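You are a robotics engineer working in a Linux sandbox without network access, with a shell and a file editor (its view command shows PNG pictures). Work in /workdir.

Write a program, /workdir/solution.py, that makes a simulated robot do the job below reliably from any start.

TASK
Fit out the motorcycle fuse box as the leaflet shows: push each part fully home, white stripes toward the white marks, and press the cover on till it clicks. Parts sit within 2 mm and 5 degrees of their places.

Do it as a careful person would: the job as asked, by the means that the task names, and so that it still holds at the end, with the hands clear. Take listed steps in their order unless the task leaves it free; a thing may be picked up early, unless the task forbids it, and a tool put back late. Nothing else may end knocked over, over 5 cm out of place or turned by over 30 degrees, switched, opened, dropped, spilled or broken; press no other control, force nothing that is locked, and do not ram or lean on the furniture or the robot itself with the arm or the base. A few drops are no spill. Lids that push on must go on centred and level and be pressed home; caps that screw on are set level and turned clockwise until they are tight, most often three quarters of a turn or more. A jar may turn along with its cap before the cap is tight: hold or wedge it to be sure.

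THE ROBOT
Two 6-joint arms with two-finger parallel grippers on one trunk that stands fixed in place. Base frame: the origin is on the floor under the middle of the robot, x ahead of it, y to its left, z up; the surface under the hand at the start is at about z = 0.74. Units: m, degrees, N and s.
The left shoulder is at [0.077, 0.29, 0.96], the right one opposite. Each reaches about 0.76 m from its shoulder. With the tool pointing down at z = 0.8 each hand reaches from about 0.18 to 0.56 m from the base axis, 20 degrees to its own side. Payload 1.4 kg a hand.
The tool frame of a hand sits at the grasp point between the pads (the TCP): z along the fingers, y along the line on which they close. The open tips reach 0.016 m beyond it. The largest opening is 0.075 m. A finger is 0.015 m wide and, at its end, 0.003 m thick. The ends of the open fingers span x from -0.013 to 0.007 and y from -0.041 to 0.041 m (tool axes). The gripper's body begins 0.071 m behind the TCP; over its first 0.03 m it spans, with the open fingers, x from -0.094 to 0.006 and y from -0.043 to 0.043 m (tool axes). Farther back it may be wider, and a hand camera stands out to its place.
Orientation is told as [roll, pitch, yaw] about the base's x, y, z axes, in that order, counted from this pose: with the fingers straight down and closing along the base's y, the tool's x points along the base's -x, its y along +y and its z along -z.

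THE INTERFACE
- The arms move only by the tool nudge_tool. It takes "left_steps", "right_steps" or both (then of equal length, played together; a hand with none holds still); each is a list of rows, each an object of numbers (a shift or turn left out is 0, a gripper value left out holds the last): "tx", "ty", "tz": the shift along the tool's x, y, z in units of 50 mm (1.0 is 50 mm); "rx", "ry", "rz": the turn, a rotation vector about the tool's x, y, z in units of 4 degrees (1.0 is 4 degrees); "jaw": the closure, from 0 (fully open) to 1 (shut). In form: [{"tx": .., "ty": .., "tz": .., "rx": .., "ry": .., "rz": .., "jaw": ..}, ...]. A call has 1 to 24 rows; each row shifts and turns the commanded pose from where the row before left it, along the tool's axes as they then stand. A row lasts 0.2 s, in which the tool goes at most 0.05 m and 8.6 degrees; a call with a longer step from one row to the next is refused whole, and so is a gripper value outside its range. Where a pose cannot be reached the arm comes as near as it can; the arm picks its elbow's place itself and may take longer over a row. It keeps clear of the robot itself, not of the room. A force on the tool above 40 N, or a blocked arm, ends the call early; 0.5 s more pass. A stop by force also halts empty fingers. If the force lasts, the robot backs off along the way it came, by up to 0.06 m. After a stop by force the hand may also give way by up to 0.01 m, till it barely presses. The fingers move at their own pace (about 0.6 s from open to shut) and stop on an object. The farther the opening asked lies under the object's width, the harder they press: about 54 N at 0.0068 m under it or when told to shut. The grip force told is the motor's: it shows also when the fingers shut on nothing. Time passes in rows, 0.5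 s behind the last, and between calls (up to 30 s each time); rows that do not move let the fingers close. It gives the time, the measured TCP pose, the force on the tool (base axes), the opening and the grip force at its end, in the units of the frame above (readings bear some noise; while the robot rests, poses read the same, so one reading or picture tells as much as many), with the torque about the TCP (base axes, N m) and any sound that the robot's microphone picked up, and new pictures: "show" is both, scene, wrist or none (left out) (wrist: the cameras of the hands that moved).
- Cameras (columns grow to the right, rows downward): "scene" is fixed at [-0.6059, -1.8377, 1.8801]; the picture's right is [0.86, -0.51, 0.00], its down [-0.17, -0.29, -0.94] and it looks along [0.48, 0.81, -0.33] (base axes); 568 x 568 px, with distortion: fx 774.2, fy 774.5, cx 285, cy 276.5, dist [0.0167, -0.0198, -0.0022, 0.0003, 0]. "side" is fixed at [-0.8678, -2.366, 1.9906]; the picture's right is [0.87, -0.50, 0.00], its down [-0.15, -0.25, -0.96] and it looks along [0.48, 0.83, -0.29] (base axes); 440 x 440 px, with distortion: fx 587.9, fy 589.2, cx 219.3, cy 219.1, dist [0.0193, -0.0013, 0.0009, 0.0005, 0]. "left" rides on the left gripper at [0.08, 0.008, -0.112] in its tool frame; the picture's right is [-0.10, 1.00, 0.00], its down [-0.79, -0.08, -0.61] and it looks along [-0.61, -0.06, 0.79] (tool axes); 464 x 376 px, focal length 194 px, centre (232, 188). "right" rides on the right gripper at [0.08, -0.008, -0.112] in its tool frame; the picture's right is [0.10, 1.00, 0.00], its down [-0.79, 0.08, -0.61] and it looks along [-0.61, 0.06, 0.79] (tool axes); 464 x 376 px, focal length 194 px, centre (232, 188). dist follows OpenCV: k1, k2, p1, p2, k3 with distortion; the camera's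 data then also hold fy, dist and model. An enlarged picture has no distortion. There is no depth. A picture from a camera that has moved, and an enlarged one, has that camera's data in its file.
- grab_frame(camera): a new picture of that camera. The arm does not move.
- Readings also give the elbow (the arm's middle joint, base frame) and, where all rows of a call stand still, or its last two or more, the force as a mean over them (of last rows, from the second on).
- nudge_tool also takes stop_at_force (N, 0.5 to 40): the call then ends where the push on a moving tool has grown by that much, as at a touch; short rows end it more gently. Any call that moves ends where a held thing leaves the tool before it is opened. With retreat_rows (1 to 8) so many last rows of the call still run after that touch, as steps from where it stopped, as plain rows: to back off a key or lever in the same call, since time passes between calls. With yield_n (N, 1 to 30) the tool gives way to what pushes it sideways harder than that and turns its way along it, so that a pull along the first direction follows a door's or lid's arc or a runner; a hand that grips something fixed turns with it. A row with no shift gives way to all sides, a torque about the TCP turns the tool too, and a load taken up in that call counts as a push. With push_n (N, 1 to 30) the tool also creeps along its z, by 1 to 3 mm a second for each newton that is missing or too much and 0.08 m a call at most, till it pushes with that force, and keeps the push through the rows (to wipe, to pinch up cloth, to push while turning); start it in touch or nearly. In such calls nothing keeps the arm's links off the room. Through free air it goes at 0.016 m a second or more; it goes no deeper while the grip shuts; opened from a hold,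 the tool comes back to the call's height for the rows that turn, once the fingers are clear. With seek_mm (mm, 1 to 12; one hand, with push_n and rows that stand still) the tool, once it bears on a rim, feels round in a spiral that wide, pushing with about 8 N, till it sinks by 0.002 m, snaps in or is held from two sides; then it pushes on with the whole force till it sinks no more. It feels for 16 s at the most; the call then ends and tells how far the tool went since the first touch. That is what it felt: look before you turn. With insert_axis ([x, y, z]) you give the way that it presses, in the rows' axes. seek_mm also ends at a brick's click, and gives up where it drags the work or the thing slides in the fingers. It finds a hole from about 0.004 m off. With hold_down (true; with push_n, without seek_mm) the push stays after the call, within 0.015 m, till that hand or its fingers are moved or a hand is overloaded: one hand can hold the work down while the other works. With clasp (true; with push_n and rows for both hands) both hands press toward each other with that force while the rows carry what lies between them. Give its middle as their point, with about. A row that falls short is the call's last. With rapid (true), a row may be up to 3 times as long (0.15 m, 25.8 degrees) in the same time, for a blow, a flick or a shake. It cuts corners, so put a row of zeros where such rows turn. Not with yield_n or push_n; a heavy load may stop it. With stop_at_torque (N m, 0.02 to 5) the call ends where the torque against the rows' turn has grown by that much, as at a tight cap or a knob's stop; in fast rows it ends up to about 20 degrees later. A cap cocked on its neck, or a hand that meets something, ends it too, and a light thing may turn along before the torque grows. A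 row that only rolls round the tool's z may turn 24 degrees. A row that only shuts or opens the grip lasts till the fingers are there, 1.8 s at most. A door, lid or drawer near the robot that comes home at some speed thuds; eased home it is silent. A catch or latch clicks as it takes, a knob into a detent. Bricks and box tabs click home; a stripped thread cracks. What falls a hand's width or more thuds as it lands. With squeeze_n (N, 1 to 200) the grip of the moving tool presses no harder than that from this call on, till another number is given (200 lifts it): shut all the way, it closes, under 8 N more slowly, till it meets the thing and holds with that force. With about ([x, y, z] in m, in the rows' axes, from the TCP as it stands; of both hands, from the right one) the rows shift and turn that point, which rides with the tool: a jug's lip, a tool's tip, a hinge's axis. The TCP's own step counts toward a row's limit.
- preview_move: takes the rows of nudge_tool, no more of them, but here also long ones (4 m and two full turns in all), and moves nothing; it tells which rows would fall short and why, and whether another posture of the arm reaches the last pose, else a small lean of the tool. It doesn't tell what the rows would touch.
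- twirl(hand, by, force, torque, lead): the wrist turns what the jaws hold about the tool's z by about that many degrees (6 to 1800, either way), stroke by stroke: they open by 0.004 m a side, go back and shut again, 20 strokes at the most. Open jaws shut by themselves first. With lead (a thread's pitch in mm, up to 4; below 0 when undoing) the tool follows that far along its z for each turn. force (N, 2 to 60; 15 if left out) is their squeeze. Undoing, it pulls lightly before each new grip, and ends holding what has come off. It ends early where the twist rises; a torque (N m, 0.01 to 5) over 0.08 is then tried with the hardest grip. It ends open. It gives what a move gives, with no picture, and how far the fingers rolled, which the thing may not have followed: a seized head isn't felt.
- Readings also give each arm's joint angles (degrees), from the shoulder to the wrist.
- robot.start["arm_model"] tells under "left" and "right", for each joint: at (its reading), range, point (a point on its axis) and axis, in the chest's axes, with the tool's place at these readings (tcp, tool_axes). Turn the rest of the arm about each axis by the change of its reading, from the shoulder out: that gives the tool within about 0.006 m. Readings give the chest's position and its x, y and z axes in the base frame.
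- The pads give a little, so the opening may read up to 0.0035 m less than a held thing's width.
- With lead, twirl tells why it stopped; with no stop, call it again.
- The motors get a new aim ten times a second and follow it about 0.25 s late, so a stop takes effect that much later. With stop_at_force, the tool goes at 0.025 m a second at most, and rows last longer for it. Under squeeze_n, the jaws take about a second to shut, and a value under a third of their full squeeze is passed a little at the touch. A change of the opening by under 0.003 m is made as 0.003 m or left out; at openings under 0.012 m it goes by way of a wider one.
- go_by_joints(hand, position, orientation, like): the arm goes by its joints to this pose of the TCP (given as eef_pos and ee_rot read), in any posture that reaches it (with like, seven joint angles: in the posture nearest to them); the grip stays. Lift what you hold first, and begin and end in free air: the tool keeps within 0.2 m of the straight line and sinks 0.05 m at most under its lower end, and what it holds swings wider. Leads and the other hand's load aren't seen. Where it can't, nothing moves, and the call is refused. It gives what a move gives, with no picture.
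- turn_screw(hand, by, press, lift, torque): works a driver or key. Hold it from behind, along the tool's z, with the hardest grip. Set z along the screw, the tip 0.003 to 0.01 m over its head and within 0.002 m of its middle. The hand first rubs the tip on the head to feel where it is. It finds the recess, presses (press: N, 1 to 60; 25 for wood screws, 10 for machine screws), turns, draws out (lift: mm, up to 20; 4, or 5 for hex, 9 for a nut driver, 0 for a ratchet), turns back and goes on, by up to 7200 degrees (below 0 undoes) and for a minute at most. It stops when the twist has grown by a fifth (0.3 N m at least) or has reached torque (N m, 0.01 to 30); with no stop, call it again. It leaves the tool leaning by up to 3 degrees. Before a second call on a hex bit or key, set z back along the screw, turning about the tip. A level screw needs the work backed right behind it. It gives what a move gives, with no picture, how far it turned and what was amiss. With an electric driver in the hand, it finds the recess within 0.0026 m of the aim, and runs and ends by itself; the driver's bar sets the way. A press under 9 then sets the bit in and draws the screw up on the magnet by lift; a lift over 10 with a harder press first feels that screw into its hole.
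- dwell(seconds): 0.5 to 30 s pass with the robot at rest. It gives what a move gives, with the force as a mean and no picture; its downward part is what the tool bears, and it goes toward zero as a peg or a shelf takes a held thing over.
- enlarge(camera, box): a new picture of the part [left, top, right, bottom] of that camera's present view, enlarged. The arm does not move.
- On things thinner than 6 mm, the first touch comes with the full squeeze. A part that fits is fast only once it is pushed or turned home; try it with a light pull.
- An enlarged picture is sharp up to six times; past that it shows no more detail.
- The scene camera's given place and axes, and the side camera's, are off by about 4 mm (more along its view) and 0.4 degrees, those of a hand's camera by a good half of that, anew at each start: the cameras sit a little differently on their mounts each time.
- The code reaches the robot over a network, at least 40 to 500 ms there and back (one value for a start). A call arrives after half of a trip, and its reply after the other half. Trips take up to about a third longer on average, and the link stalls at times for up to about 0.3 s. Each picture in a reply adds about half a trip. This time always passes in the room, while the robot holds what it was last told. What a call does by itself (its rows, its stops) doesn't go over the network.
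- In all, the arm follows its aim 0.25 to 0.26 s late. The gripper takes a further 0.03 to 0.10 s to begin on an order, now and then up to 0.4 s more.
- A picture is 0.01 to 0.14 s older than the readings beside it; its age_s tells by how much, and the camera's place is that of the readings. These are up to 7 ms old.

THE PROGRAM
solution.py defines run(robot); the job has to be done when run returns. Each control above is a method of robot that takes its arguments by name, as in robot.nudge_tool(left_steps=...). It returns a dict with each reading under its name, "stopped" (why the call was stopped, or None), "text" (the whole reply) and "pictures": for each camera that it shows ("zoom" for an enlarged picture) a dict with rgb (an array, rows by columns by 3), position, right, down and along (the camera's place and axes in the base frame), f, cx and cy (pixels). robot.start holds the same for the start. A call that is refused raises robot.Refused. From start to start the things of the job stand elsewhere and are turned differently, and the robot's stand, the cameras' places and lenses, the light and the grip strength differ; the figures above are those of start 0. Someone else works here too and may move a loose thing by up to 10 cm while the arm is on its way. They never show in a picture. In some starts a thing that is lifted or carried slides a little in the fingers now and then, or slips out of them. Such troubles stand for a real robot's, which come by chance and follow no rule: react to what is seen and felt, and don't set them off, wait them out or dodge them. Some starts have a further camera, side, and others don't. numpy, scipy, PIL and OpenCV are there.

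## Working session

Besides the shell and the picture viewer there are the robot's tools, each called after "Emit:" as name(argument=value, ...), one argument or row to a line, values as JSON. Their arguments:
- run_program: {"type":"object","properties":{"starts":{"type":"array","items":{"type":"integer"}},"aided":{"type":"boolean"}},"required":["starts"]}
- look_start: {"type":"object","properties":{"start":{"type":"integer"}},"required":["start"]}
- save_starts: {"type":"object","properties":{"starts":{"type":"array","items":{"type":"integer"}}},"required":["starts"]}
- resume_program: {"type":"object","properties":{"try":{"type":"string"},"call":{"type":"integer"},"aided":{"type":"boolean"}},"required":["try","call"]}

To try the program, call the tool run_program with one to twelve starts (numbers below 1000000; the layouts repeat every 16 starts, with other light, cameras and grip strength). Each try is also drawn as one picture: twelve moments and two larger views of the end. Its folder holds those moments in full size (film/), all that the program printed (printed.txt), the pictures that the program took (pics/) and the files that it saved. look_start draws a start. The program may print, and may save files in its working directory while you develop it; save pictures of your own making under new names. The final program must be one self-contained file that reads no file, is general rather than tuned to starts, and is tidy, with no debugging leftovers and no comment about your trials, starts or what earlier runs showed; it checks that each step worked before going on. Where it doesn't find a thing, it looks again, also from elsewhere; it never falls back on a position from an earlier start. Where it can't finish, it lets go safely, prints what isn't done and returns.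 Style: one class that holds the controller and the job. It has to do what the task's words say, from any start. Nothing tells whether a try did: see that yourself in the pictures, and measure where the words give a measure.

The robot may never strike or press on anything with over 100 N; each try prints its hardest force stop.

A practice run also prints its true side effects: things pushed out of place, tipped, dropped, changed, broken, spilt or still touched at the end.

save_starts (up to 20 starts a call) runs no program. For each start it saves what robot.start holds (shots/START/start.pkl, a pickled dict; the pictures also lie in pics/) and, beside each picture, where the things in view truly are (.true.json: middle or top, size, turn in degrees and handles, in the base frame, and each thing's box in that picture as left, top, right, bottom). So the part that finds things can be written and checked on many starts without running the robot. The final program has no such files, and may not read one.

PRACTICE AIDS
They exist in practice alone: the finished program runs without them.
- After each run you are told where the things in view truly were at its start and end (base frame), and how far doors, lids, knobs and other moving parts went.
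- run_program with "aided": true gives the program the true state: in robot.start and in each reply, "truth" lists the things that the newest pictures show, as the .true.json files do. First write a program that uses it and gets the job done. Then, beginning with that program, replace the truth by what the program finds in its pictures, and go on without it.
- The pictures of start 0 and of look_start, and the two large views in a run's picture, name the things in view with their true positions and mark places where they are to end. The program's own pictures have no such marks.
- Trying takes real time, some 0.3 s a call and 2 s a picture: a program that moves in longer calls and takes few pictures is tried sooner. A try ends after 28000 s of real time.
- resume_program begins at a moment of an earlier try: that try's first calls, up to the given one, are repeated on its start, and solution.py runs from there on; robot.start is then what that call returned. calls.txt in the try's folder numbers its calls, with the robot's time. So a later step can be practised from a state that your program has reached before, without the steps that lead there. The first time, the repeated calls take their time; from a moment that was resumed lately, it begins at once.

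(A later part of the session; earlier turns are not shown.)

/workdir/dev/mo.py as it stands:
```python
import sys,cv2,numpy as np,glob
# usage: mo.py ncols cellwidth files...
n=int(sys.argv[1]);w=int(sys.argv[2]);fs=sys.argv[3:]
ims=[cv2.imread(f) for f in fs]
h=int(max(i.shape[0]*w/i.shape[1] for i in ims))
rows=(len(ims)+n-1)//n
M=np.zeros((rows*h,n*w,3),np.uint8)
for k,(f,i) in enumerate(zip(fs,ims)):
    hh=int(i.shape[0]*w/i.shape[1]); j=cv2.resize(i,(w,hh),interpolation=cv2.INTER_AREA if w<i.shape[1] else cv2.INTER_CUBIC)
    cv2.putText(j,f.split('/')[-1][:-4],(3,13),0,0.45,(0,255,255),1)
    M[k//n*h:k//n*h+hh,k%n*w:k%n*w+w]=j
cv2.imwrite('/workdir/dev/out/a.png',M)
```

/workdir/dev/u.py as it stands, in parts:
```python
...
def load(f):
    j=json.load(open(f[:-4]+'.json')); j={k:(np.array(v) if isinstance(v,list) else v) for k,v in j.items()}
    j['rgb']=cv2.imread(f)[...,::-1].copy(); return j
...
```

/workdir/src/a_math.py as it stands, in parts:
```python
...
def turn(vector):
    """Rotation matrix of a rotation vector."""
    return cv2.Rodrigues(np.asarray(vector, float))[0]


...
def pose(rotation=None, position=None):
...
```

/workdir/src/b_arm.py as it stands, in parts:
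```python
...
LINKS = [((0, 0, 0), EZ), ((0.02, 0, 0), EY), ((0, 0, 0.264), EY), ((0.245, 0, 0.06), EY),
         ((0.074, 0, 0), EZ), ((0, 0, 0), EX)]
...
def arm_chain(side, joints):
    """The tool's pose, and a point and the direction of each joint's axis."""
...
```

View /workdir/dev/out/a.png

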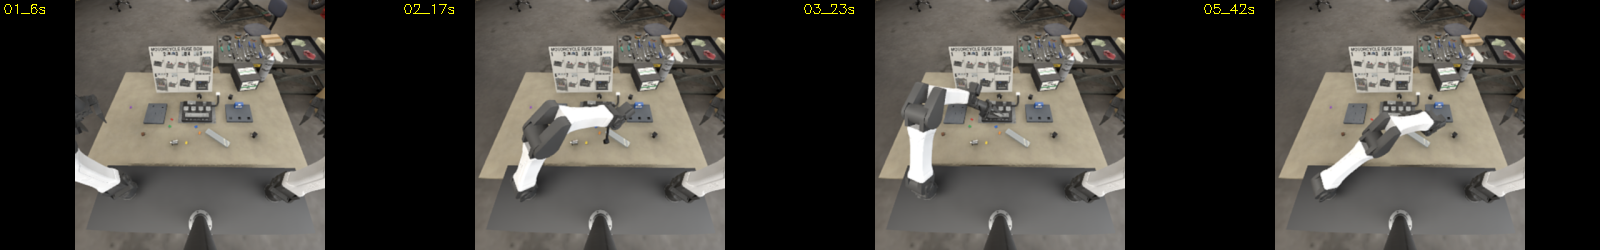

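```bash
cd /workdir && cat > dev/t27.py <<'E'
from mock import *
from scipy.optimize import least_squares
np.set_printoptions(precision=0,suppress=True,linewidth=200)
OK,B=pickle.load(open('dev/out/meet2.pkl','rb'))
def frames(s,q):
    T,P,A=arm_chain(s,q); R=np.eye(3); F=[]
    for (o,ax),a,p in zip(LINKS,q,P): R=R@turn(ax*a); F.append(pose(R,p))
    return np.array([F[2],F[3],F[4],T])
OL=np.array([frames(1,o[0]) for o in OK]); OR=np.array([frames(-1,o[1]) for o in OK]); BL=np.array([frames(1,b[0]) for b in B]); BR=np.array([frames(-1,b[1]) for b in B])
def d(L,R,i,j,x): return np.linalg.norm(L[:,i,:3]@np.r_[x[:3],1]-R[:,j,:3]@np.r_[x[3:6],1],axis=1)-x[6]
rng=np.random.default_rng(0); left=np.ones(len(B),bool); N='fore wrist j5 tool'.split()
for it in range(6):
    best=(0,)
    for t in range(250):
        i,j=rng.integers(4,size=2); x=np.r_[rng.normal(0,0.07,6),0.1]
        for k,f in ((0,i),(3,j)): x[k:k+3]+=[(0.2,0,0.05),(0,0,0),(0.05,0,0),(0,0,-0.08)][f]
        x[6]=0; x[6]=d(OL,OR,i,j,x).min()
        for sc in (0.02,0.006):
            x=least_squares(lambda x:np.r_[np.tanh(d(BL,BR,i,j,x)[left]/sc),np.tanh(np.minimum(d(OL,OR,i,j,x),0)/0.01),x[:6]*2],x,max_nfev=12).x
        h=(np.abs(d(BL,BR,i,j,x))<0.005)&left; s=h.sum()-(d(OL,OR,i,j,x)<-0.004).sum()
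        if s>best[0]: best=(s,i,j,x,h)
    s,i,j,x,h=best; print(s,N[i],N[j],x*1000); left&=~h
E
OMP_NUM_THREADS=1 timeout 550 python3 dev/t27.py
```

```text
63 j5 fore [-229. -205.  -63.   54.   -6.  -79.  218.]
23 fore fore [ 185. -279.  104.   21. -160. -171.  221.]
14 tool j5 [ -23.    7. -112.    1.   -0.   15.  124.]
8 tool fore [-40. -44. -18. 160. -52.  -4. 191.]
11 wrist tool [  71.   15.   37.   99.    6. -108.   64.]
5 j5 wrist [-108.  -24.  -55.  171.   89. -148.   78.]
```

```bash
cd /workdir && grep -v "place_o s\|settle\|check_g s0.[789]\|track s0.[789]" runs/019_start0/trace.txt | cut -c1-200 | awk '{if(/^  over/){o=$0}else{if(o)print o; o=""; print}}' | grep -v "^## \|touch  \[" | head -150
```

```text
== MOVE ignition module right c[0 1 0] z[-1 0 0] a470 p[ 4  0 25]
  d003 shut at [0.3 -1 1.6 -0.2 0.1 0.1] [-1 -1 3] 53.3
== ignition module left c[0 1 0] z[-1 0 -0.1] a413 p[ 5  0 16] 2.0
  d007 shut at [0.5 -0.1 1 -0.2 0.4 0.1] [0 1 0] 53.3
held c[0 1 0] z[-1 0 -0.1] a433 p[ 4  0 16] 1.9
take c[0 1 0] z[0.6 0 -0.8] a146 p[-4  0 45]
  d012 shut at [0.4 -0.2 -0.6 0.1 0.3 -0.2] [0 0 -2] 53.3
held c[0 1 0] z[0.6 0 -0.8] a159 p[-3  0 45] 0.9
  over [-1.2 -0.1 9.2 0.1 0.3 -0.2]
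  over [0.1 0 6.7 0 0.1 -0.1]
  bear 14 [-3 0 19] [-1.9 -1 1.2 -0.3 0.8]
  bear 18 [-2 0 19] [-2.7 -1.1 0.2 -0.3 1]
  bear 22 [-4 -1 21] [-3 -1.4 -0.7 -0.5 1.2]
  bear 26 [-2 -1 25] [-6 -2.5 -4.2 -0.8 1.8]
  bear 30 [-1 0 26] [-8.4 -3.8 -10 -1 2.2]
  bear 2 [2 1 5] [-2.2 -1.1 1.4 -0.5 0.8]
  over [0.3 0 3.9 -0.3 0.5 -0.1]
NOT HOME [0.3 0 3.9 -0.3 0.5 -0.1]
== diode left c[0 -1 0] z[-1 0 0.2] a46 p[15  0 -1] 2.9
  d030 shut at [-1.9 0.5 0 0.2 0.4 -0.1] [0 0 -1] 18.9
held c[0 -1 0] z[-1 0 0.3] a65 p[12  0 -2] 2.5
take c[0 1 0] z[0.5 0 -0.9] a49 p[-6  0 27]
  d032 check_g s0.63 n114 [-1 0.1 -0.5 -0.3 -0.6 0.4]
  d035 shut at [0.2 -0.1 -0.9 -0.2 0 -0.2] [1 0 0] 18.9
  d036 check_g s0.62 n110 [-0.2 -1.6 -0.7 -0.9 0.1 -0.9]
held c[0 1 0] z[0.5 0 -0.9] a77 p[-6 -1 24] 0.8
  over [0 0.2 10.4 -0.8 -0.2 0.5]
  over [-0.3 0.5 10.5 -0.3 -0.1 -0.4]
  over [-0.1 0.7 10.6 -0.5 -0.4 -0.3]
  bear 14 [-1 0 13] [-2 -1 0.5 -0.7 1.1]
  call 181  ['heard: snap'] [-2 -1 14] 18.9
  bear 18 [-2 -1 14] [-3.7 -1.5 -4.6 -0.7 1.4]
  bear 2 [-1 0 -1] [-2.3 -1.1 -2.7 -0.6 1]
  over [0 0 0 -0.5 0.2 -0.4]
HOME [0 0 0 -0.5 0.2 -0.4]
== start relay left c[1 0 0] z[0 1 0] a514 p[ 0 -2 15] 2.0
  d051 shut at [1.2 -0.3 2.7 0.2 0.5 -0.4] [0 1 0] 27.0
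held c[1 0 0] z[0 1 0] a555 p[ 0 -1 16] 1.9
take c[0 1 0] z[0.6 0 -0.8] a114 p[-4  0 31]
  d056 shut at [0.1 3.9 0.5 0.9 0.1 0.3] [0 0 -1] 27.3
held c[0 1 0] z[0.6 0 -0.8] a81 p[-4 -1 33] 1.0
  over [0.5 -0.3 13.4 0.3 -0.3 -0.4]
  over [0.5 0.1 12.5 -0.5 0.7 -0.2]
  over [0.3 0.2 7.6 -0.5 -0.2 0.1]
  bear 14 [-1 -1 11] [-1.6 -0.1 3.2 -0.7 1.3]
  call 268  ['right hand out of reach, approached as far as the arm can: row 2 (row 2: the arm would meet the other arm; short by 0.004 m and 1.0 degrees)'] [-2 -1 16] 27.0
  bear 18 [-2 -1 16] [-2.1 -0.4 2.1 -0.8 1.4]
  call 269  ['right hand out of reach, approached as far as the arm can: row 1 (row 1: the arm would meet the other arm; short by 0.005 m and 1.0 degrees)'] [-1 0 15] 27.0
  bear 22 [-1 0 15] [-2.1 -0.4 2.1 -0.8 1.4]
  call 270  ['right hand out of reach, approached as far as the arm can: row 1 (row 1: the arm would meet the other arm; short by 0.008 m and 1.0 degrees)'] [0 0 14] 27.0
  bear 26 [0 0 14] [-2.1 -0.4 2.1 -0.8 1.4]
  call 271  ['right hand out of reach, approached as far as the arm can: row 1 (row 1: the arm would meet the other arm; short by 0.01 m and 2.0 degrees)'] [-1 -1 14] 27.0
  bear 30 [-1 -1 14] [-2.1 -0.4 2.1 -0.8 1.4]
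  bear 2 [3 2 3] [-1 -0.3 3.8 -0.6 0.9]
  over [-0.4 -0.1 4.5 -0.5 2.2 -0.1]
NOT HOME [-0.4 -0.1 4.5 -0.5 2.2 -0.1]
== lights relay right c[1 0 0] z[0 1 0] a458 p[ 0 -2 11] 3.0
  call 282 row 4 (right hand): the force on the tool passed its limit at 49 N (the readings are from after the stop); the commanded pose is now the measured one  [2 0 14] 41.8
  call 283 row 4 (right hand): the force on the tool passed its limit at 47 N (the readings are from after the stop); the commanded pose is now the measured one  [1 -3 16] 41.8
  call 284 row 5 (right hand): the force on the tool passed its limit at 50 N (the readings are from after the stop); the commanded pose is now the measured one  [4 -2 41] 41.8
  call 285 row 5 (right hand): the force on the tool passed its limit at 46 N (the readings are from after the stop); the commanded pose is now the measured one  [3 -1 15] 41.8
  d078 shut at [13.8 -30.8 14.7 6.1 1.3 -4.2] [0 -1 6] 40.0
TROUBLE the fingers missed the part
== fan relay right c[1 0 0] z[0 0.7 -0.8] a454 p[ 0 -2 17] 3.0
  d081 shut at [0.3 -1.1 -0.2 -0.1 0 -0.2] [-4 -1 6] 27.3
held c[1 0 0] z[0 0.7 -0.7] a450 p[ 0 -2 17] 2.3
  over [0.4 0.1 14.4 -0.6 -1.3 0.2]
  over [-0.3 0.1 6.6 1.9 -0.3 -0.2]
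  bear 14 [-2 0 7] [-1.5 2.3 5.1 1.4 -0.4]
  bear 18 [-1 0 16] [-2.8 1.5 0.3 0.9 0.1]
  call 319  ['heard: snap'] [2 1 20] 27.0
  bear 22 [2 1 20] [-3.3 0.3 -5 0.3 -0.1]
  bear 2 [2 1 4] [-1.6 0.3 -1.2 0.3 -0.6]
  over [-0.2 -0.2 0.5 0 -0.8 0.1]
HOME [-0.2 -0.2 0.5 0 -0.8 0.1]
== flasher left c[-0.9 0.4 0] z[0.4 0.9 0.2] a206 p[ -5 -11   0] 1.9
  d090 track s0.63 n259 [-0.6 2.3 0 0 0.6 -5.8]
  d091 shut at [-0.8 0.7 1 0.3 0 0.1] [0 0 1] 29.1
  d092 check_g s0.63 n199 [1.1 1.3 0.6 0.5 0.8 -1.9]
held c[-0.9 0.4 0] z[0.4 0.9 0.3] a237 p[ -5 -10   1] 1.6
take c[-0.8 0.6 0] z[0.2 0.2 -1] a166 p[-1 -2 38]
  d093 check_g s0.64 n198 [-0.9 1.5 1 2.7 -1.5 1.1]
  d096 shut at [0.7 -0.1 -1 -0.1 -0.1 0] [0 0 1] 28.5
held c[-0.8 0.6 0] z[0.2 0.2 -1] a192 p[-1 -1 36] 0.8
  over [0.2 0.1 9.6 -0.7 0.4 0.2]
  over [0.2 0.1 6.3 -0.7 0.3 0.1]
  bear 14 [2 0 17] [-1.1 -0.3 2.9 -0.8 0.6]
  bear 18 [-2 -1 15] [-0.5 -0.1 2.7 -0.9 0.9]
  call 382  ['heard: snap'] [1 0 21] 28.5
  bear 22 [1 0 21] [-2.3 -0.8 -2.5 -1 1.2]
  bear 2 [-3 -1 -3] [0.3 -0.1 1 -0.9 0.7]
  over [0.2 0.1 0.5 -0.5 0.7 -0.2]
HOME [0.2 0.1 0.5 -0.5 0.7 -0.2]
== MOVE red fuse left c[1 0 0] z[0 -0.9 0.5] a19 p[ 0 15  2]
  d110 shut at [0.2 -0.2 -2.2 0.1 0.2 -0.1] [-2 1 4] 17.0
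== red fuse right c[-1 0 0] z[0 -1 0] a24 p[ 0 14 -1] 2.9
  d114 shut at [1.9 2.7 -2.4 0.9 0 0.3] [-1 0 1] 17.0
held c[-1 0 0] z[0 -1 0] a4 p[ 0 16 -3] 1.8
take c[0 1 0] z[0.6 0 -0.8] a101 p[-5  0 18]
  d119 shut at [0.1 0.6 -0.5 0 0.4 -0.2] [1 -1 -1] 4.3
held c[0 1 0] z[0.6 0 -0.8] a105 p[-5  0 18] 0.8
  over [0.5 -0.2 7.5 0.3 -0.7 -0.4]
  over [-0.2 -0.2 7.7 -0.7 0.3 0]
  over [0.4 -0.1 6.2 0 0 -0.1]
  bear 14 [0 -1 9] [0.7 0.2 5.7 -0.4 0.2]
  bear 18 [-3 2 18] [-0.2 -0.5 2.3 -0.2 0.7]
  bear 22 [-3 2 23] [-2 1.1 -1.4 0.1 0.8]
  bear 26 [-3 2 26] [-3.4 1.6 -2.3 0.3 1]
  bear 30 [-4 3 27] [-5.7 3.4 -8.4 0.9 1.7]
  bear 2 [0 1 2] [-1 0.4 2.6 0.2 0.5]
  over [0.3 0.5 4.6 -4.2 0 0.1]
NOT HOME [0.3 0.5 4.6 -4.2 0 0.1]
== green fuse left c[-1 0 0] z[0 -1 0] a31 p[ 0 14  1] 3.0
  d141 shut at [0.3 0.6 1.2 -0.4 0.2 -0.2] [-2 2 0] 17.0
held c[-1 0 0] z[0 -1 0] a25 p[ 0 14  1] 2.5
take c[0 -1 0] z[-0.2 0 -1] a120 p[ 2  0 19]
  d146 shut at [-0.9 -0.9 -0.1 0.3 0.5 -0.1] [0 2 -1] 4.7
held c[0 -1 0] z[-0.3 0 -1] a108 p[ 1  0 19] 0.7
  over [0.5 0.1 9.3 0.3 -0.3 -0.4]
  over [0.3 0.2 5.6 0 -0.2 -0.6]
  bear 14 [1 0 14] [-0.8 -0.4 3.2 0.1 -0.3]
  bear 18 [0 0 17] [-0.7 -0.3 2 0.3 -0.2]
  bear 22 [-2 -1 20] [-1.4 -0.5 1.1 0.5 -0.1]
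  bear 26 [-2 -1 27] [-3.9 -1.9 -2.1 1.5 0.4]
  bear 30 [0 0 28] [-4.8 -2.4 -4.6 2 0.7]
  bear 2 [2 1 6] [-1 -0.2 2.8 0.3 -0.3]
  bear 2 [-1 -1 -1] [-0.3 0.2 3.4 0.1 -0.4]
  over [0.2 0.1 4.2 -0.5 -0.3 -0.3]
NOT HOME [0.2 0.1 4.2 -0.5 -0.3 -0.3]
== MOVE blue fuse left c[-1 0 0] z[0 -1 -0.2] a30 p[ 0 15  9]
  d158 shut at [1.3 -0.7 1.1 -0.1 -0.3 -0.1] [3 -1 4] 18.0
== blue fuse left c[-1 0 0] z[0 -1 0] a24 p[ 0 14 -1] 3.0
  d162 shut at [0.3 0.2 -0.2 -0.1 0 0.2] [2 -2 4] 17.0
held c[-1 0 0] z[0 -1 0] a33 p[ 0 12  0] 2.3
take c[0 -1 0] z[-0.1 0 -1] a50 p[ 0  0 23]
  d167 shut at [-1.3 -0.9 0.4 0.1 0 0.3] [0 -1 1] 4.3
held c[0 -1 0] z[-0.1 0 -1] a13 p[-4  1 26] inf
TROUBLE no way
== MOVE orange fuse left c[1 0 0] z[0 -1 0] a45 p[ 0 14  6]
  d171 shut at [0.1 -0.5 -1.1 0.4 0.1 0] [0 -1 2] 18.0
== orange fuse left c[-1 0 0] z[0 -1 0] a31 p[ 0 14  1] 3.0
  d175 shut at [1.2 -0.8 -0.2 0 0 0.2] [-1 2 5] 17.0
held c[-1 0 0] z[0 -1 0] a35 p[ 0 13  1] 2.4
take c[0 1 0] z[0.2 0 -1] a120 p[-2  0 19]
  d180 shut at [0.3 3.8 -0.6 0.9 -0.4 0.8] [-1 -1 1] 4.3
held c[0 1 0] z[0.3 0 -1] a125 p[-2  0 18] 0.5
  over [0.6 0 9.4 0.7 -0.4 0.2]
  over [0.5 0.2 4.9 0.6 -1 0.3]
  bear 14 [-2 -1 17] [-0.7 -0.5 2 0.5 0]
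  bear 18 [1 0 20] [-2.2 -1.2 0 0.4 0.2]
```

```bash
cd /workdir && R=runs/019_start0; grep -A22 "== blue fuse" $R/trace.txt | cut -c1-160 | grep "d16"; python3 dev/mo.py 4 400 $R/d16[2-8]* runs/019_start6/d074*  runs/019_start6/d024* $R/d114* $R/d115* $R/d134*
```

```text
  d160 track s0.91 n146 [-2.1 0.4 -0.7 -0.2 1.1 0.7]
  d161 track s0.90 n144 [0.6 -0.2 0 0.1 -0.1 0]
  d162 shut at [0.3 0.2 -0.2 -0.1 0 0.2] [2 -2 4] 17.0
  d163 check_g s0.88 n122 [0.8 0 1.5 -0.2 -0.6 -0.2]
  d164 check_g s0.91 n122 [0.9 0 -0.6 -0.3 0.1 0]
  d165 track s0.98 n66 [0.7 0.3 1.3 -0.5 0.2 -0.8]
  d166 track s0.98 n54 [-0.4 0.5 0.7 0 -0.1 -0.5]
  d167 shut at [-1.3 -0.9 0.4 0.1 0 0.3] [0 -1 1] 4.3
  d168 check_g s0.90 n73 [4.1 -0.7 -1.5 0.1 -0.3 0.1]
  d169 track s0.95 n155 [-1.4 0.6 0.2 -0.3 -0.5 0.1]
```

View /workdir/dev/out/a.png

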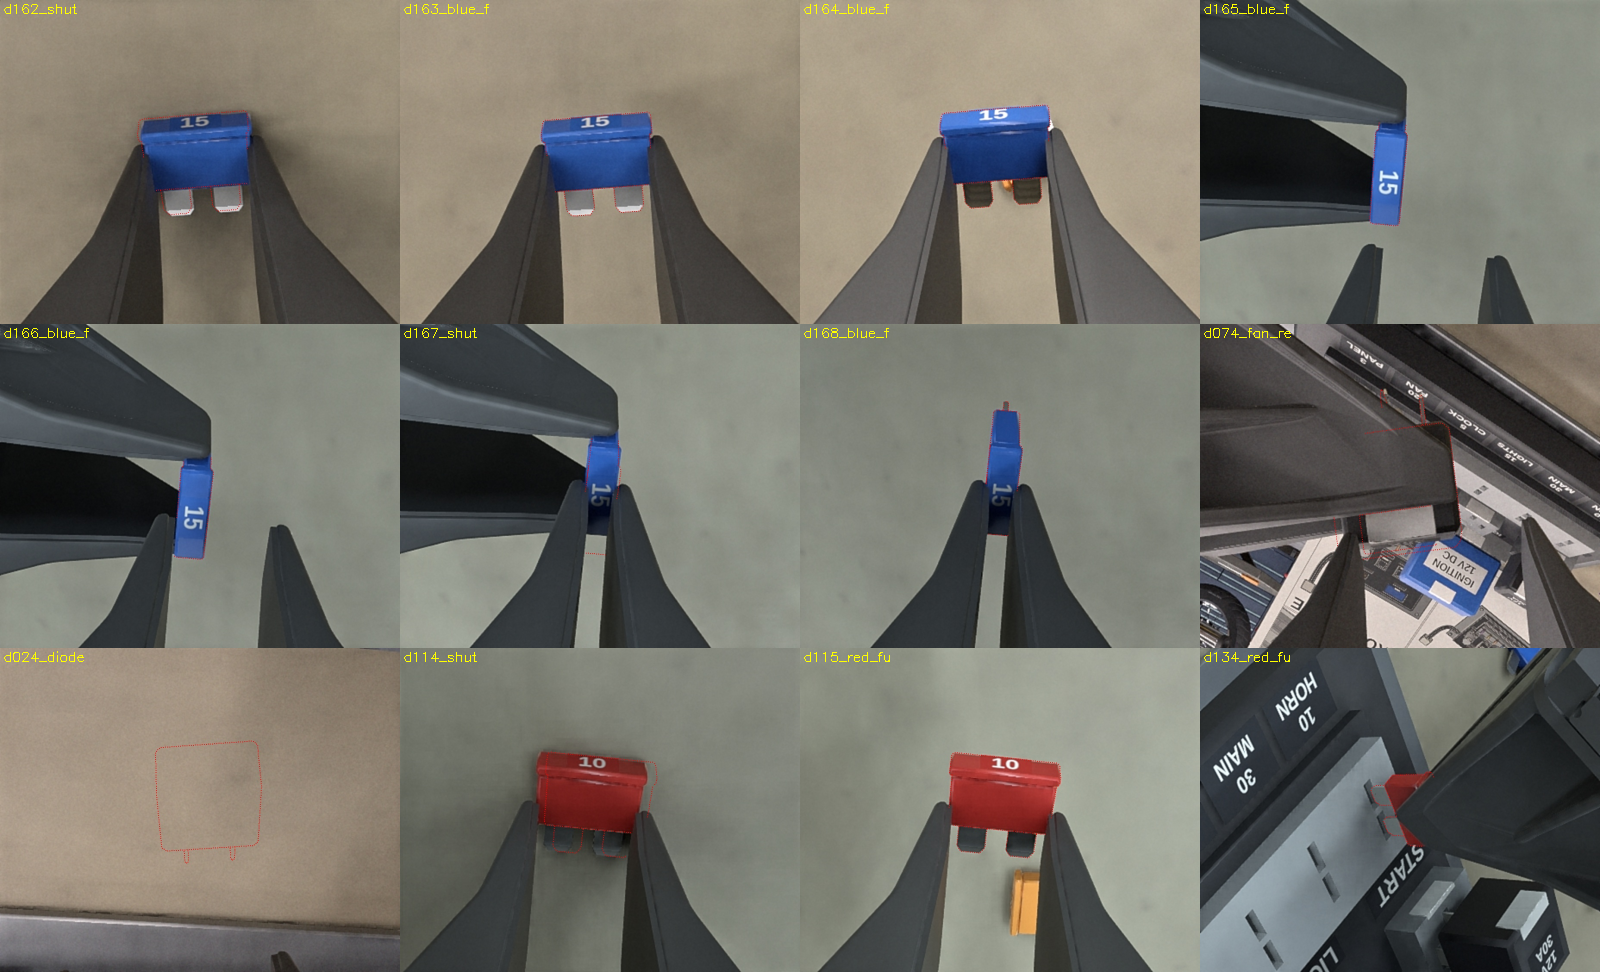

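```bash
cd /workdir; wc -l src/*.py dev/dbg.py dev/e12.py; cat src/a_math.py src/b_arm.py
```

```text
   74 src/a_math.py
   78 src/b_arm.py
   90 src/c_shape.py
  102 src/d_model.py
  203 src/e_edge.py
   88 src/f_grasp.py
  246 src/g_core.py
  125 src/h_move.py
  208 src/i_plan.py
   88 src/j_track.py
  106 src/k_steps.py
   94 dev/dbg.py
   28 dev/e12.py
 1530 total
import functools
import itertools
from types import SimpleNamespace as Record

import cv2
import numpy as np
from scipy.spatial import ConvexHull
from scipy.spatial.transform import Rotation

MM = 0.001
DEG = np.pi / 180
EX, EY, EZ = np.eye(3)


# ---------------------------------------------------------------- poses

def turn(vector):
    """Rotation matrix of a rotation vector."""
    return cv2.Rodrigues(np.asarray(vector, float))[0]


def turn_of(matrix):
    """Rotation vector of a rotation matrix or pose."""
    return Rotation.from_matrix(matrix[:3, :3]).as_rotvec()


def pose(rotation=None, position=None):
    out = np.eye(4)
    if rotation is not None:
        out[:3, :3] = rotation
    if position is not None:
        out[:3, 3] = position
    return out


def inverse(m):
    return pose(m[:3, :3].T, -m[:3, :3].T @ m[:3, 3])


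def apply(m, points):
    return np.asarray(points) @ m[:3, :3].T + m[:3, 3]


def shifted(m, shift):
    return pose(m[:3, :3], m[:3, 3] + shift)


def nudged(m, twist):
    """The pose shifted by twist[:3] and turned about its own origin by twist[3:]."""
    return pose(turn(twist[3:]) @ m[:3, :3], m[:3, 3] + twist[:3])


def twist_to(a, b):
    """The twist with which nudged(a, twist) is b."""
    return np.r_[b[:3, 3] - a[:3, 3], turn_of(b[:3, :3] @ a[:3, :3].T)]


def apart(a, b):
    """Distance and angle between two poses."""
    twist = twist_to(a, b)
    return np.linalg.norm(twist[:3]), np.linalg.norm(twist[3:])


def unit(vector):
    vector = np.asarray(vector, float)
    return vector / (np.linalg.norm(vector, axis=-1, keepdims=True) + 1e-12)


def frame(y_axis, z_axis):
    """Rotation matrix with these y and z axes."""
    z_axis = unit(z_axis)
    x_axis = unit(np.cross(y_axis, z_axis))
    return np.array([x_axis, np.cross(z_axis, x_axis), z_axis]).T



# ---------------------------------------------------------------- the arms

SIDES = {"left": 1, "right": -1}
LIMITS = np.array([[-148, -88, -58, -88, -88, -118], [148, 118, 85, 88, 88, 118]]) * DEG
LINKS = [((0, 0, 0), EZ), ((0.02, 0, 0), EY), ((0, 0, 0.264), EY), ((0.245, 0, 0.06), EY),
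         ((0.074, 0, 0), EZ), ((0, 0, 0), EX)]
FLANGE = pose(np.array([[0, 0, 1], [0, 1, 0], [-1, 0, 0]]), (0.1663, 0, -0.044))
FINGERS_DOWN = np.diag([-1.0, 1.0, -1.0])
PARKED = np.array([35, 5, 5, 70, 0, 0]) * DEG
FRICTION = np.array([0.05, 0.33, 0.28, 0.6, 0.53, 0.53]) * DEG      # how far a motor trails its command
GIVE = np.array([0.28, 0.2, 0.2, 1.5, 4.5, 3.0]) * DEG              # how far a link yields to 1 N m
PLAY = np.array([0.13, 0.08, 0.02, 0.05, 0.05, 0.05]) * DEG         # how far a link trails its motor

# How large an arm's errors may be: the shift and turn of its base, its joints' zeros, the shift and turn of its tool.
ARM_DOUBTS = np.r_[np.full(3, 25 * MM), np.array([0.15, 0.15, 0.1, 3, 0.8, 0.8, 3, 2, 2]) * DEG,
                   np.full(3, 1.5 * MM), np.full(3, 0.25 * DEG)]


def shoulder(side):
    return np.array([0.06, 0.3 * side, 0.96])


def arm_chain(side, joints):
    """The tool's pose, and a point and the direction of each joint's axis."""
    rotation, point, points, axes = np.eye(3), shoulder(side), [], []
    for (offset, axis), angle in zip(LINKS, joints):
        point = point + rotation @ offset
        points.append(point)
        axes.append(rotation @ axis)
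        rotation = rotation @ turn(axis * angle)
    return pose(rotation, point) @ FLANGE, np.array(points), np.array(axes)


def arm_pose(side, joints):
    return arm_chain(side, joints)[0]


def arm_joints(side, poses):
    """Joint angles, elbow up, for one tool pose or a stack of them; not-a-number where the arm is too short."""
    x, y, z, place = (np.moveaxis(poses[..., :3, k], -1, 0) for k in range(4))
    wrist = ((place - 0.1663 * z - 0.044 * x).T - shoulder(side)).T
    swing = np.arctan2(wrist[1], wrist[0])
    cos, sin = np.cos(swing), np.sin(swing)
    pitch = np.arctan2(-z[2], cos * z[0] + sin * z[1])
    yaw = np.arcsin(np.clip(cos * z[1] - sin * z[0], -1, 1))
    normal = np.array([cos * np.sin(pitch), sin * np.sin(pitch), np.cos(pitch)])
    roll = np.arctan2((normal * y).sum(axis=0), -(normal * x).sum(axis=0))
    out = np.hypot(wrist[0], wrist[1]) - 0.02 - 0.074 * np.cos(pitch)
    up = wrist[2] + 0.074 * np.sin(pitch)
    upper, fore = 0.264, np.hypot(0.245, 0.06)
    bend = (out ** 2 + up ** 2 - upper ** 2 - fore ** 2) / (2 * upper * fore)
    bend = np.where(np.abs(bend) <= 1, np.arccos(np.clip(bend, -1, 1)), np.nan)
    lean = np.arctan2(out, up) - np.arctan2(fore * np.sin(bend), upper + fore * np.cos(bend))
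    elbow = bend - np.arctan2(0.245, 0.06)
    return np.stack([swing, lean, elbow, pitch - lean - elbow, yaw, roll], axis=-1)


def read_pose(reading, name):
    angles = Rotation.from_euler("xyz", reading[name + "_ee_rot"], degrees=True)
    return pose(angles.as_matrix() @ FINGERS_DOWN, reading[name + "_eef_pos"])


def camera_pose(picture):
    axes = np.array([picture["right"], picture["down"], picture["along"]]).T
    return pose(Rotation.from_matrix(axes).as_matrix(), picture["position"])


def rows_between(a, b):
    """The row of nudge_tool that takes the commanded pose from a to b."""
    step = inverse(a) @ b
    values = np.r_[step[:3, 3] / 0.05, turn_of(step) / (4 * DEG)]
    return dict(zip(("tx", "ty", "tz", "rx", "ry", "rz"), map(float, values)))


def jaw_for(opening):
    return float(np.clip(1 - opening / 0.075, 0, 1))
```

```bash
cd /workdir; cat src/c_shape.py src/d_model.py
```

```text
# ---------------------------------------------------------------- shapes, made of convex pieces

def piece(points, paint=None):
    """A convex solid, or a flat patch, from its corners in mm. Only painted pieces are looked for."""
    points = np.unique(np.round(np.array(points, float), 6), axis=0) * MM
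    planes = None
    if np.ptp(points, axis=0).min() > 1e-6:
        planes = np.unique(np.round(ConvexHull(points).equations, 7), axis=0)
    return Record(points=points, planes=planes, paint=paint)


def block(xs, ys, zs, paint=None, bevel=0.0):
    """A block between these bounds in mm, with bevelled edges."""
    points = []
    for ends in itertools.product((0, 1), repeat=3):
        corner = np.array([bounds[end] for bounds, end in zip((xs, ys, zs), ends)], float)
        inward = bevel * (1 - 2 * np.array(ends))
        points += [corner + inward * (1 - axis) for axis in np.eye(3)]
    return piece(points, paint)


def around(middle, size):
    return middle - size / 2, middle + size / 2


def drum(rings, paint=None, middle=(0, 0), sides=40):
    """A solid of revolution about z from its (radius, height) rings in mm."""
    angles = np.arange(sides) * 2 * np.pi / sides
    return piece([(middle[0] + r * np.cos(a), middle[1] + r * np.sin(a), z)
                  for r, z in rings for a in angles], paint)


def shape(pieces, slants=()):
    """A rigid thing. Slants are the normals of its large faces that lie askew."""
    solids = [p for p in pieces if p.planes is not None]
    corners = np.vstack([p.points for p in solids])
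    middle = (corners.min(axis=0) + corners.max(axis=0)) / 2
    return Record(pieces=pieces, solids=solids, points=np.vstack([p.points for p in pieces]),
                  planes=np.vstack([p.planes for p in solids]), corners=corners,
                  first_planes=np.cumsum([0] + [len(p.planes) for p in solids[:-1]]),
                  first_corners=np.cumsum([0] + [len(p.points) for p in solids[:-1]]),
                  axes=unit([EX, EY, EZ, *slants]), middle=middle,
                  radius=np.linalg.norm(corners - middle, axis=1).max())


def gaps(a, place_a, b, place_b):
    """For each solid of shape a (rows) and of shape b (columns), a distance that they are at least apart."""
    axes_a, axes_b = a.axes @ place_a[:3, :3].T, b.axes @ place_b[:3, :3].T
    u, v = axes_a[:4, None], axes_b[:4]
    across = (u[..., [1, 2, 0]] * v[..., [2, 0, 1]] - u[..., [2, 0, 1]] * v[..., [1, 2, 0]]).reshape(-1, 3)
    lengths = np.sqrt((across ** 2).sum(axis=1))
    axes = np.vstack([axes_a, axes_b, across[lengths > 0.05] / lengths[lengths > 0.05, None]])
    spans = []
    for body, place in ((a, place_a), (b, place_b)):
        along = apply(place, body.corners) @ axes.T
        spans.append([edge.reduceat(along, body.first_corners) for edge in (np.minimum, np.maximum)])
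    (low_a, high_a), (low_b, high_b) = spans
    return np.maximum(low_a[:, None] - high_b, low_b - high_a[:, None]).max(axis=2)


def room(body, place, things):
    """How far each solid of a shape is at least from the (shape, pose) pairs, up to 0.1 m."""
    least, middle = np.full(len(body.solids), 0.1), apply(place, body.middle)
    for other, other_place in things:
        if np.linalg.norm(apply(other_place, other.middle) - middle) < body.radius + other.radius + 0.03:
            least = np.minimum(least, gaps(body, place, other, other_place).min(axis=1))
    return least


def ray_spans(body, eye, points):
    """Where rays from the eye (0) through the points (1) enter and leave each solid of a shape."""
    start = body.planes[:, :3] @ eye + body.planes[:, 3]
    slope = (points - eye) @ body.planes[:, :3].T
    slope[np.abs(slope) < 1e-12] = 1e-12
    meet = -start / slope
    enter = np.maximum.reduceat(np.where(slope < 0, meet, -9.0), body.first_planes, axis=1)
    leave = np.minimum.reduceat(np.where(slope > 0, meet, 9.0), body.first_planes, axis=1)
    return enter, leave


def hidden_by(things, eye, points):
    """Which points are hidden from the eye by any of the (shape, pose) pairs."""
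    hidden, near = np.zeros(len(points), bool), 0.03 / np.linalg.norm(points - eye, axis=1)[:, None]
    for body, place in things:
        back = inverse(place)
        enter, leave = ray_spans(body, apply(back, eye), apply(back, points))
        hidden |= ((enter < leave) & (enter < 0.998) & (enter > near)).any(axis=1)
    return hidden



# ---------------------------------------------------------------- the things of the job, in mm
#
# The box's frame lies on the table, with the fuse strip along y and the white marks toward -x.
# A part's frame lies in the middle of its underside and has the box's axes when the part sits home.

TABLE = 0.74
SOCKET_TOP = 34
STRIP_X = -42
FUSE_COLOURS = ("red", "green", "blue", "orange", "yellow", "purple")

# The colour steps, inside minus outside, that the outline of each paint may make. Others may step any way.
CONTRAST = {paint: np.array(steps, np.float32).reshape(-1, 3).T for paint, steps in {
    "light": (0.33, 0.33, 0.33), "slot": (-0.33, -0.33, -0.33), "black": (-0.33, -0.33, -0.33),
    "white": (0.4, 0.3, 0.25), "brown": [(0.6, -1.1, 0.1), (1, -0.7, -0.2)], "red": (0.7, -0.5, -0.3),
    "green": (-0.6, 0.7, -0.2), "blue": (-0.55, -0.1, 0.65), "orange": (0.65, -0.1, -0.6),
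    "yellow": (0.4, 0.35, -0.75), "purple": (0.25, -0.75, 0.5)}.items()}

# Blades as (x, y, whether the blade's width runs along x).
BLADES = {"module": [(2, y, True) for y in (17, 9, 1, -16)],
          "diode": [(0, y, True) for y in (5, -5)],
          "relay": [(8, 0, False), (-7, 0, True), (0, 8.5, True), (0, -8.5, True)],
          "flasher": [(6, 0, False), (-5, 0, True)],
          "fuse": [(x, 0, True) for x in (4.6, -4.6)]}

# The leaflet's order: name, kind, paint, and the middle of the socket.
LEAFLET = [("ignition module", "module", "blue", 62, 40), ("diode", "diode", "brown", 62, -50),
           ("start relay", "relay", "black", 10, 75), ("lights relay", "relay", "black", 10, 25),
           ("fan relay", "relay", "black", 10, -25), ("flasher", "flasher", "can", 10, -75),
           *((colour + " fuse", "fuse", colour, STRIP_X, 65 - 26 * i) for i, colour in enumerate(FUSE_COLOURS)),
           ("cover", "cover", "clear", STRIP_X, 0)]


def blades(kind, width, length):
    sections = ((0, width, 0.8), (1.5 - length, width, 0.8), (-length, width - 1.6, 0.3))
    return [piece([(x + a * (wide if along else thick), y + b * (thick if along else wide), z)
                   for z, wide, thick in sections for a in (-0.5, 0.5) for b in (-0.5, 0.5)], "metal")
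            for x, y, along in BLADES[kind]]


def stripe(face, top):
    return block((face - 0.4, face + 4), (-8, 8), (top - 8, top + 0.4), "white")


def part_shape(kind, paint):
    if kind == "module":
        return shape([block((-12, 12), (-27, 27), (0, 42), paint, 2), stripe(-12, 42), *blades(kind, 6.3, 10)])
    if kind == "diode":
        return shape([block((-6.5, 6.5), (-10, 10), (0, 17), paint, 1), *blades(kind, 6.3, 8)])
    if kind == "relay":
        return shape([block((-14, 14), (-14, 14), (0, 26), paint, 1.5), stripe(-14, 26), *blades(kind, 6.3, 10)])
    if kind == "flasher":
        return shape([drum([(15, 5), (15, 32.5), (13.5, 34)], paint), stripe(-14.8, 34),
                      drum([(15.1, 0), (15.1, 5)], "black"), *blades(kind, 6.3, 10.2)])
    if kind == "fuse":
        return shape([block((-9.15, 9.15), (-2.3, 2.3), (0, 10.9), paint, 0.4),
                      block((-9.55, 9.55), (-2.7, 2.7), (10.4, 12.4), paint, 0.4), *blades(kind, 5.2, 6.8)])
    return shape([block((-17.5, 17.5), (-79.5, 79.5), (-8, 16), paint)])


def box_shape():
    level = (SOCKET_TOP, SOCKET_TOP)
    sizes = {"module": (26.3, 56.3), "diode": (16.3, 22.3), "relay": (30.3, 30.3), "flasher": (32.3, 32.3),
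             "cover": (28.3, 152.3)}
    pieces = [block((-79.7, 83.7), (-99.8, 99.8), (2.8, 22.1), "black", 2.9),
              block((-86.3, 92.6), (-124.7, 124.7), (0, 2.8), "metal"),
              block(around(STRIP_X, 36), (-80, 80), (22, 26)),
              block((43, 58), (-140, -100), (0, 20)), block((52, 80), (-151, -128), (0, 20)),
              block((75, 150), (-154, -137), (0, 20)), block((147, 181), (-164, -132), (0, 22)),
              *(block(around(x, 11), around(y, 11), (0, 7)) for x in (-78, 84) for y in (-115, 115))]
    for _, kind, _, x, y in LEAFLET:
        if kind in sizes:
            xs, ys = around(x, sizes[kind][0]), around(y, sizes[kind][1])
            pieces += [block(xs, ys, level, "light"), block(xs, ys, (22, SOCKET_TOP - 0.05))]
        wide, thick = (7.2, 2.6) if kind == "fuse" else (8.3, 2.8)
        pieces += [block(around(x + dx, wide if along else thick), around(y + dy, thick if along else wide),
                         level, "slot") for dx, dy, along in BLADES.get(kind, ())]
    return shape(pieces)


LOW_AIR = shape([block((100, 1300), (-900, 900), (-100, 25))]), pose(None, TABLE * EZ)


@functools.lru_cache(maxsize=None)
def hand_shape(side, opening):
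    """A gripper in its tool frame, at an opening in mm. Its first two solids are the fingertips."""
    inner = opening / 2
    sections = [[(6.9, 0, 14.8), (-3.9, 0, 14.8), (7, 2.8, 15.8), (-2.9, 2.8, 15.8), (-16.6, 0, 0),
                 (7, 0, -13.5), (7.5, 7.8, -13.5), (-25, 0, -13.5), (-22, 4, -13.5)],
                [(7, 0, -13), (7.5, 7.8, -13), (-27, 0, -13), (-27, 7.8, -13),
                 (7, 0, -31.4), (7.5, 15, -31.4), (-42.5, 0, -31.4), (-42.5, 15, -31.4)],
                [(7, 0, -31), (7.5, 15, -31), (-42.5, 0, -31), (-42.5, 15, -31),
                 (7, 0, -58), (7.5, 25, -58), (-90, 0, -58), (-90, 25, -58)]]
    fingers = [piece([(x, way * (inner + y), z) for x, y, z in section], None if k else "black")
               for k, section in enumerate(sections) for way in (1, -1)]
    wide = max(43, inner + 26)
    camera = apply(pose(turn(-38 * DEG * EY), (87, 8 * side, -121.5)), block(*[(-12, 12)] * 3).points / MM)
    body = [block((-95, 8), (-wide, wide), (-85, -56)), block((-74, -14), (-30, 30), (-200, -85), bevel=14),
            piece(camera), block((-20, 80), (-14, 14), (-135, -112))]
    return shape(fingers + body, [(-0.79, 0, 0.62), (0.62, 0, 0.79), (-0.5, 0, 0.87),
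                                  (0, 0.98, 0.17), (0, -0.98, 0.17)])
```

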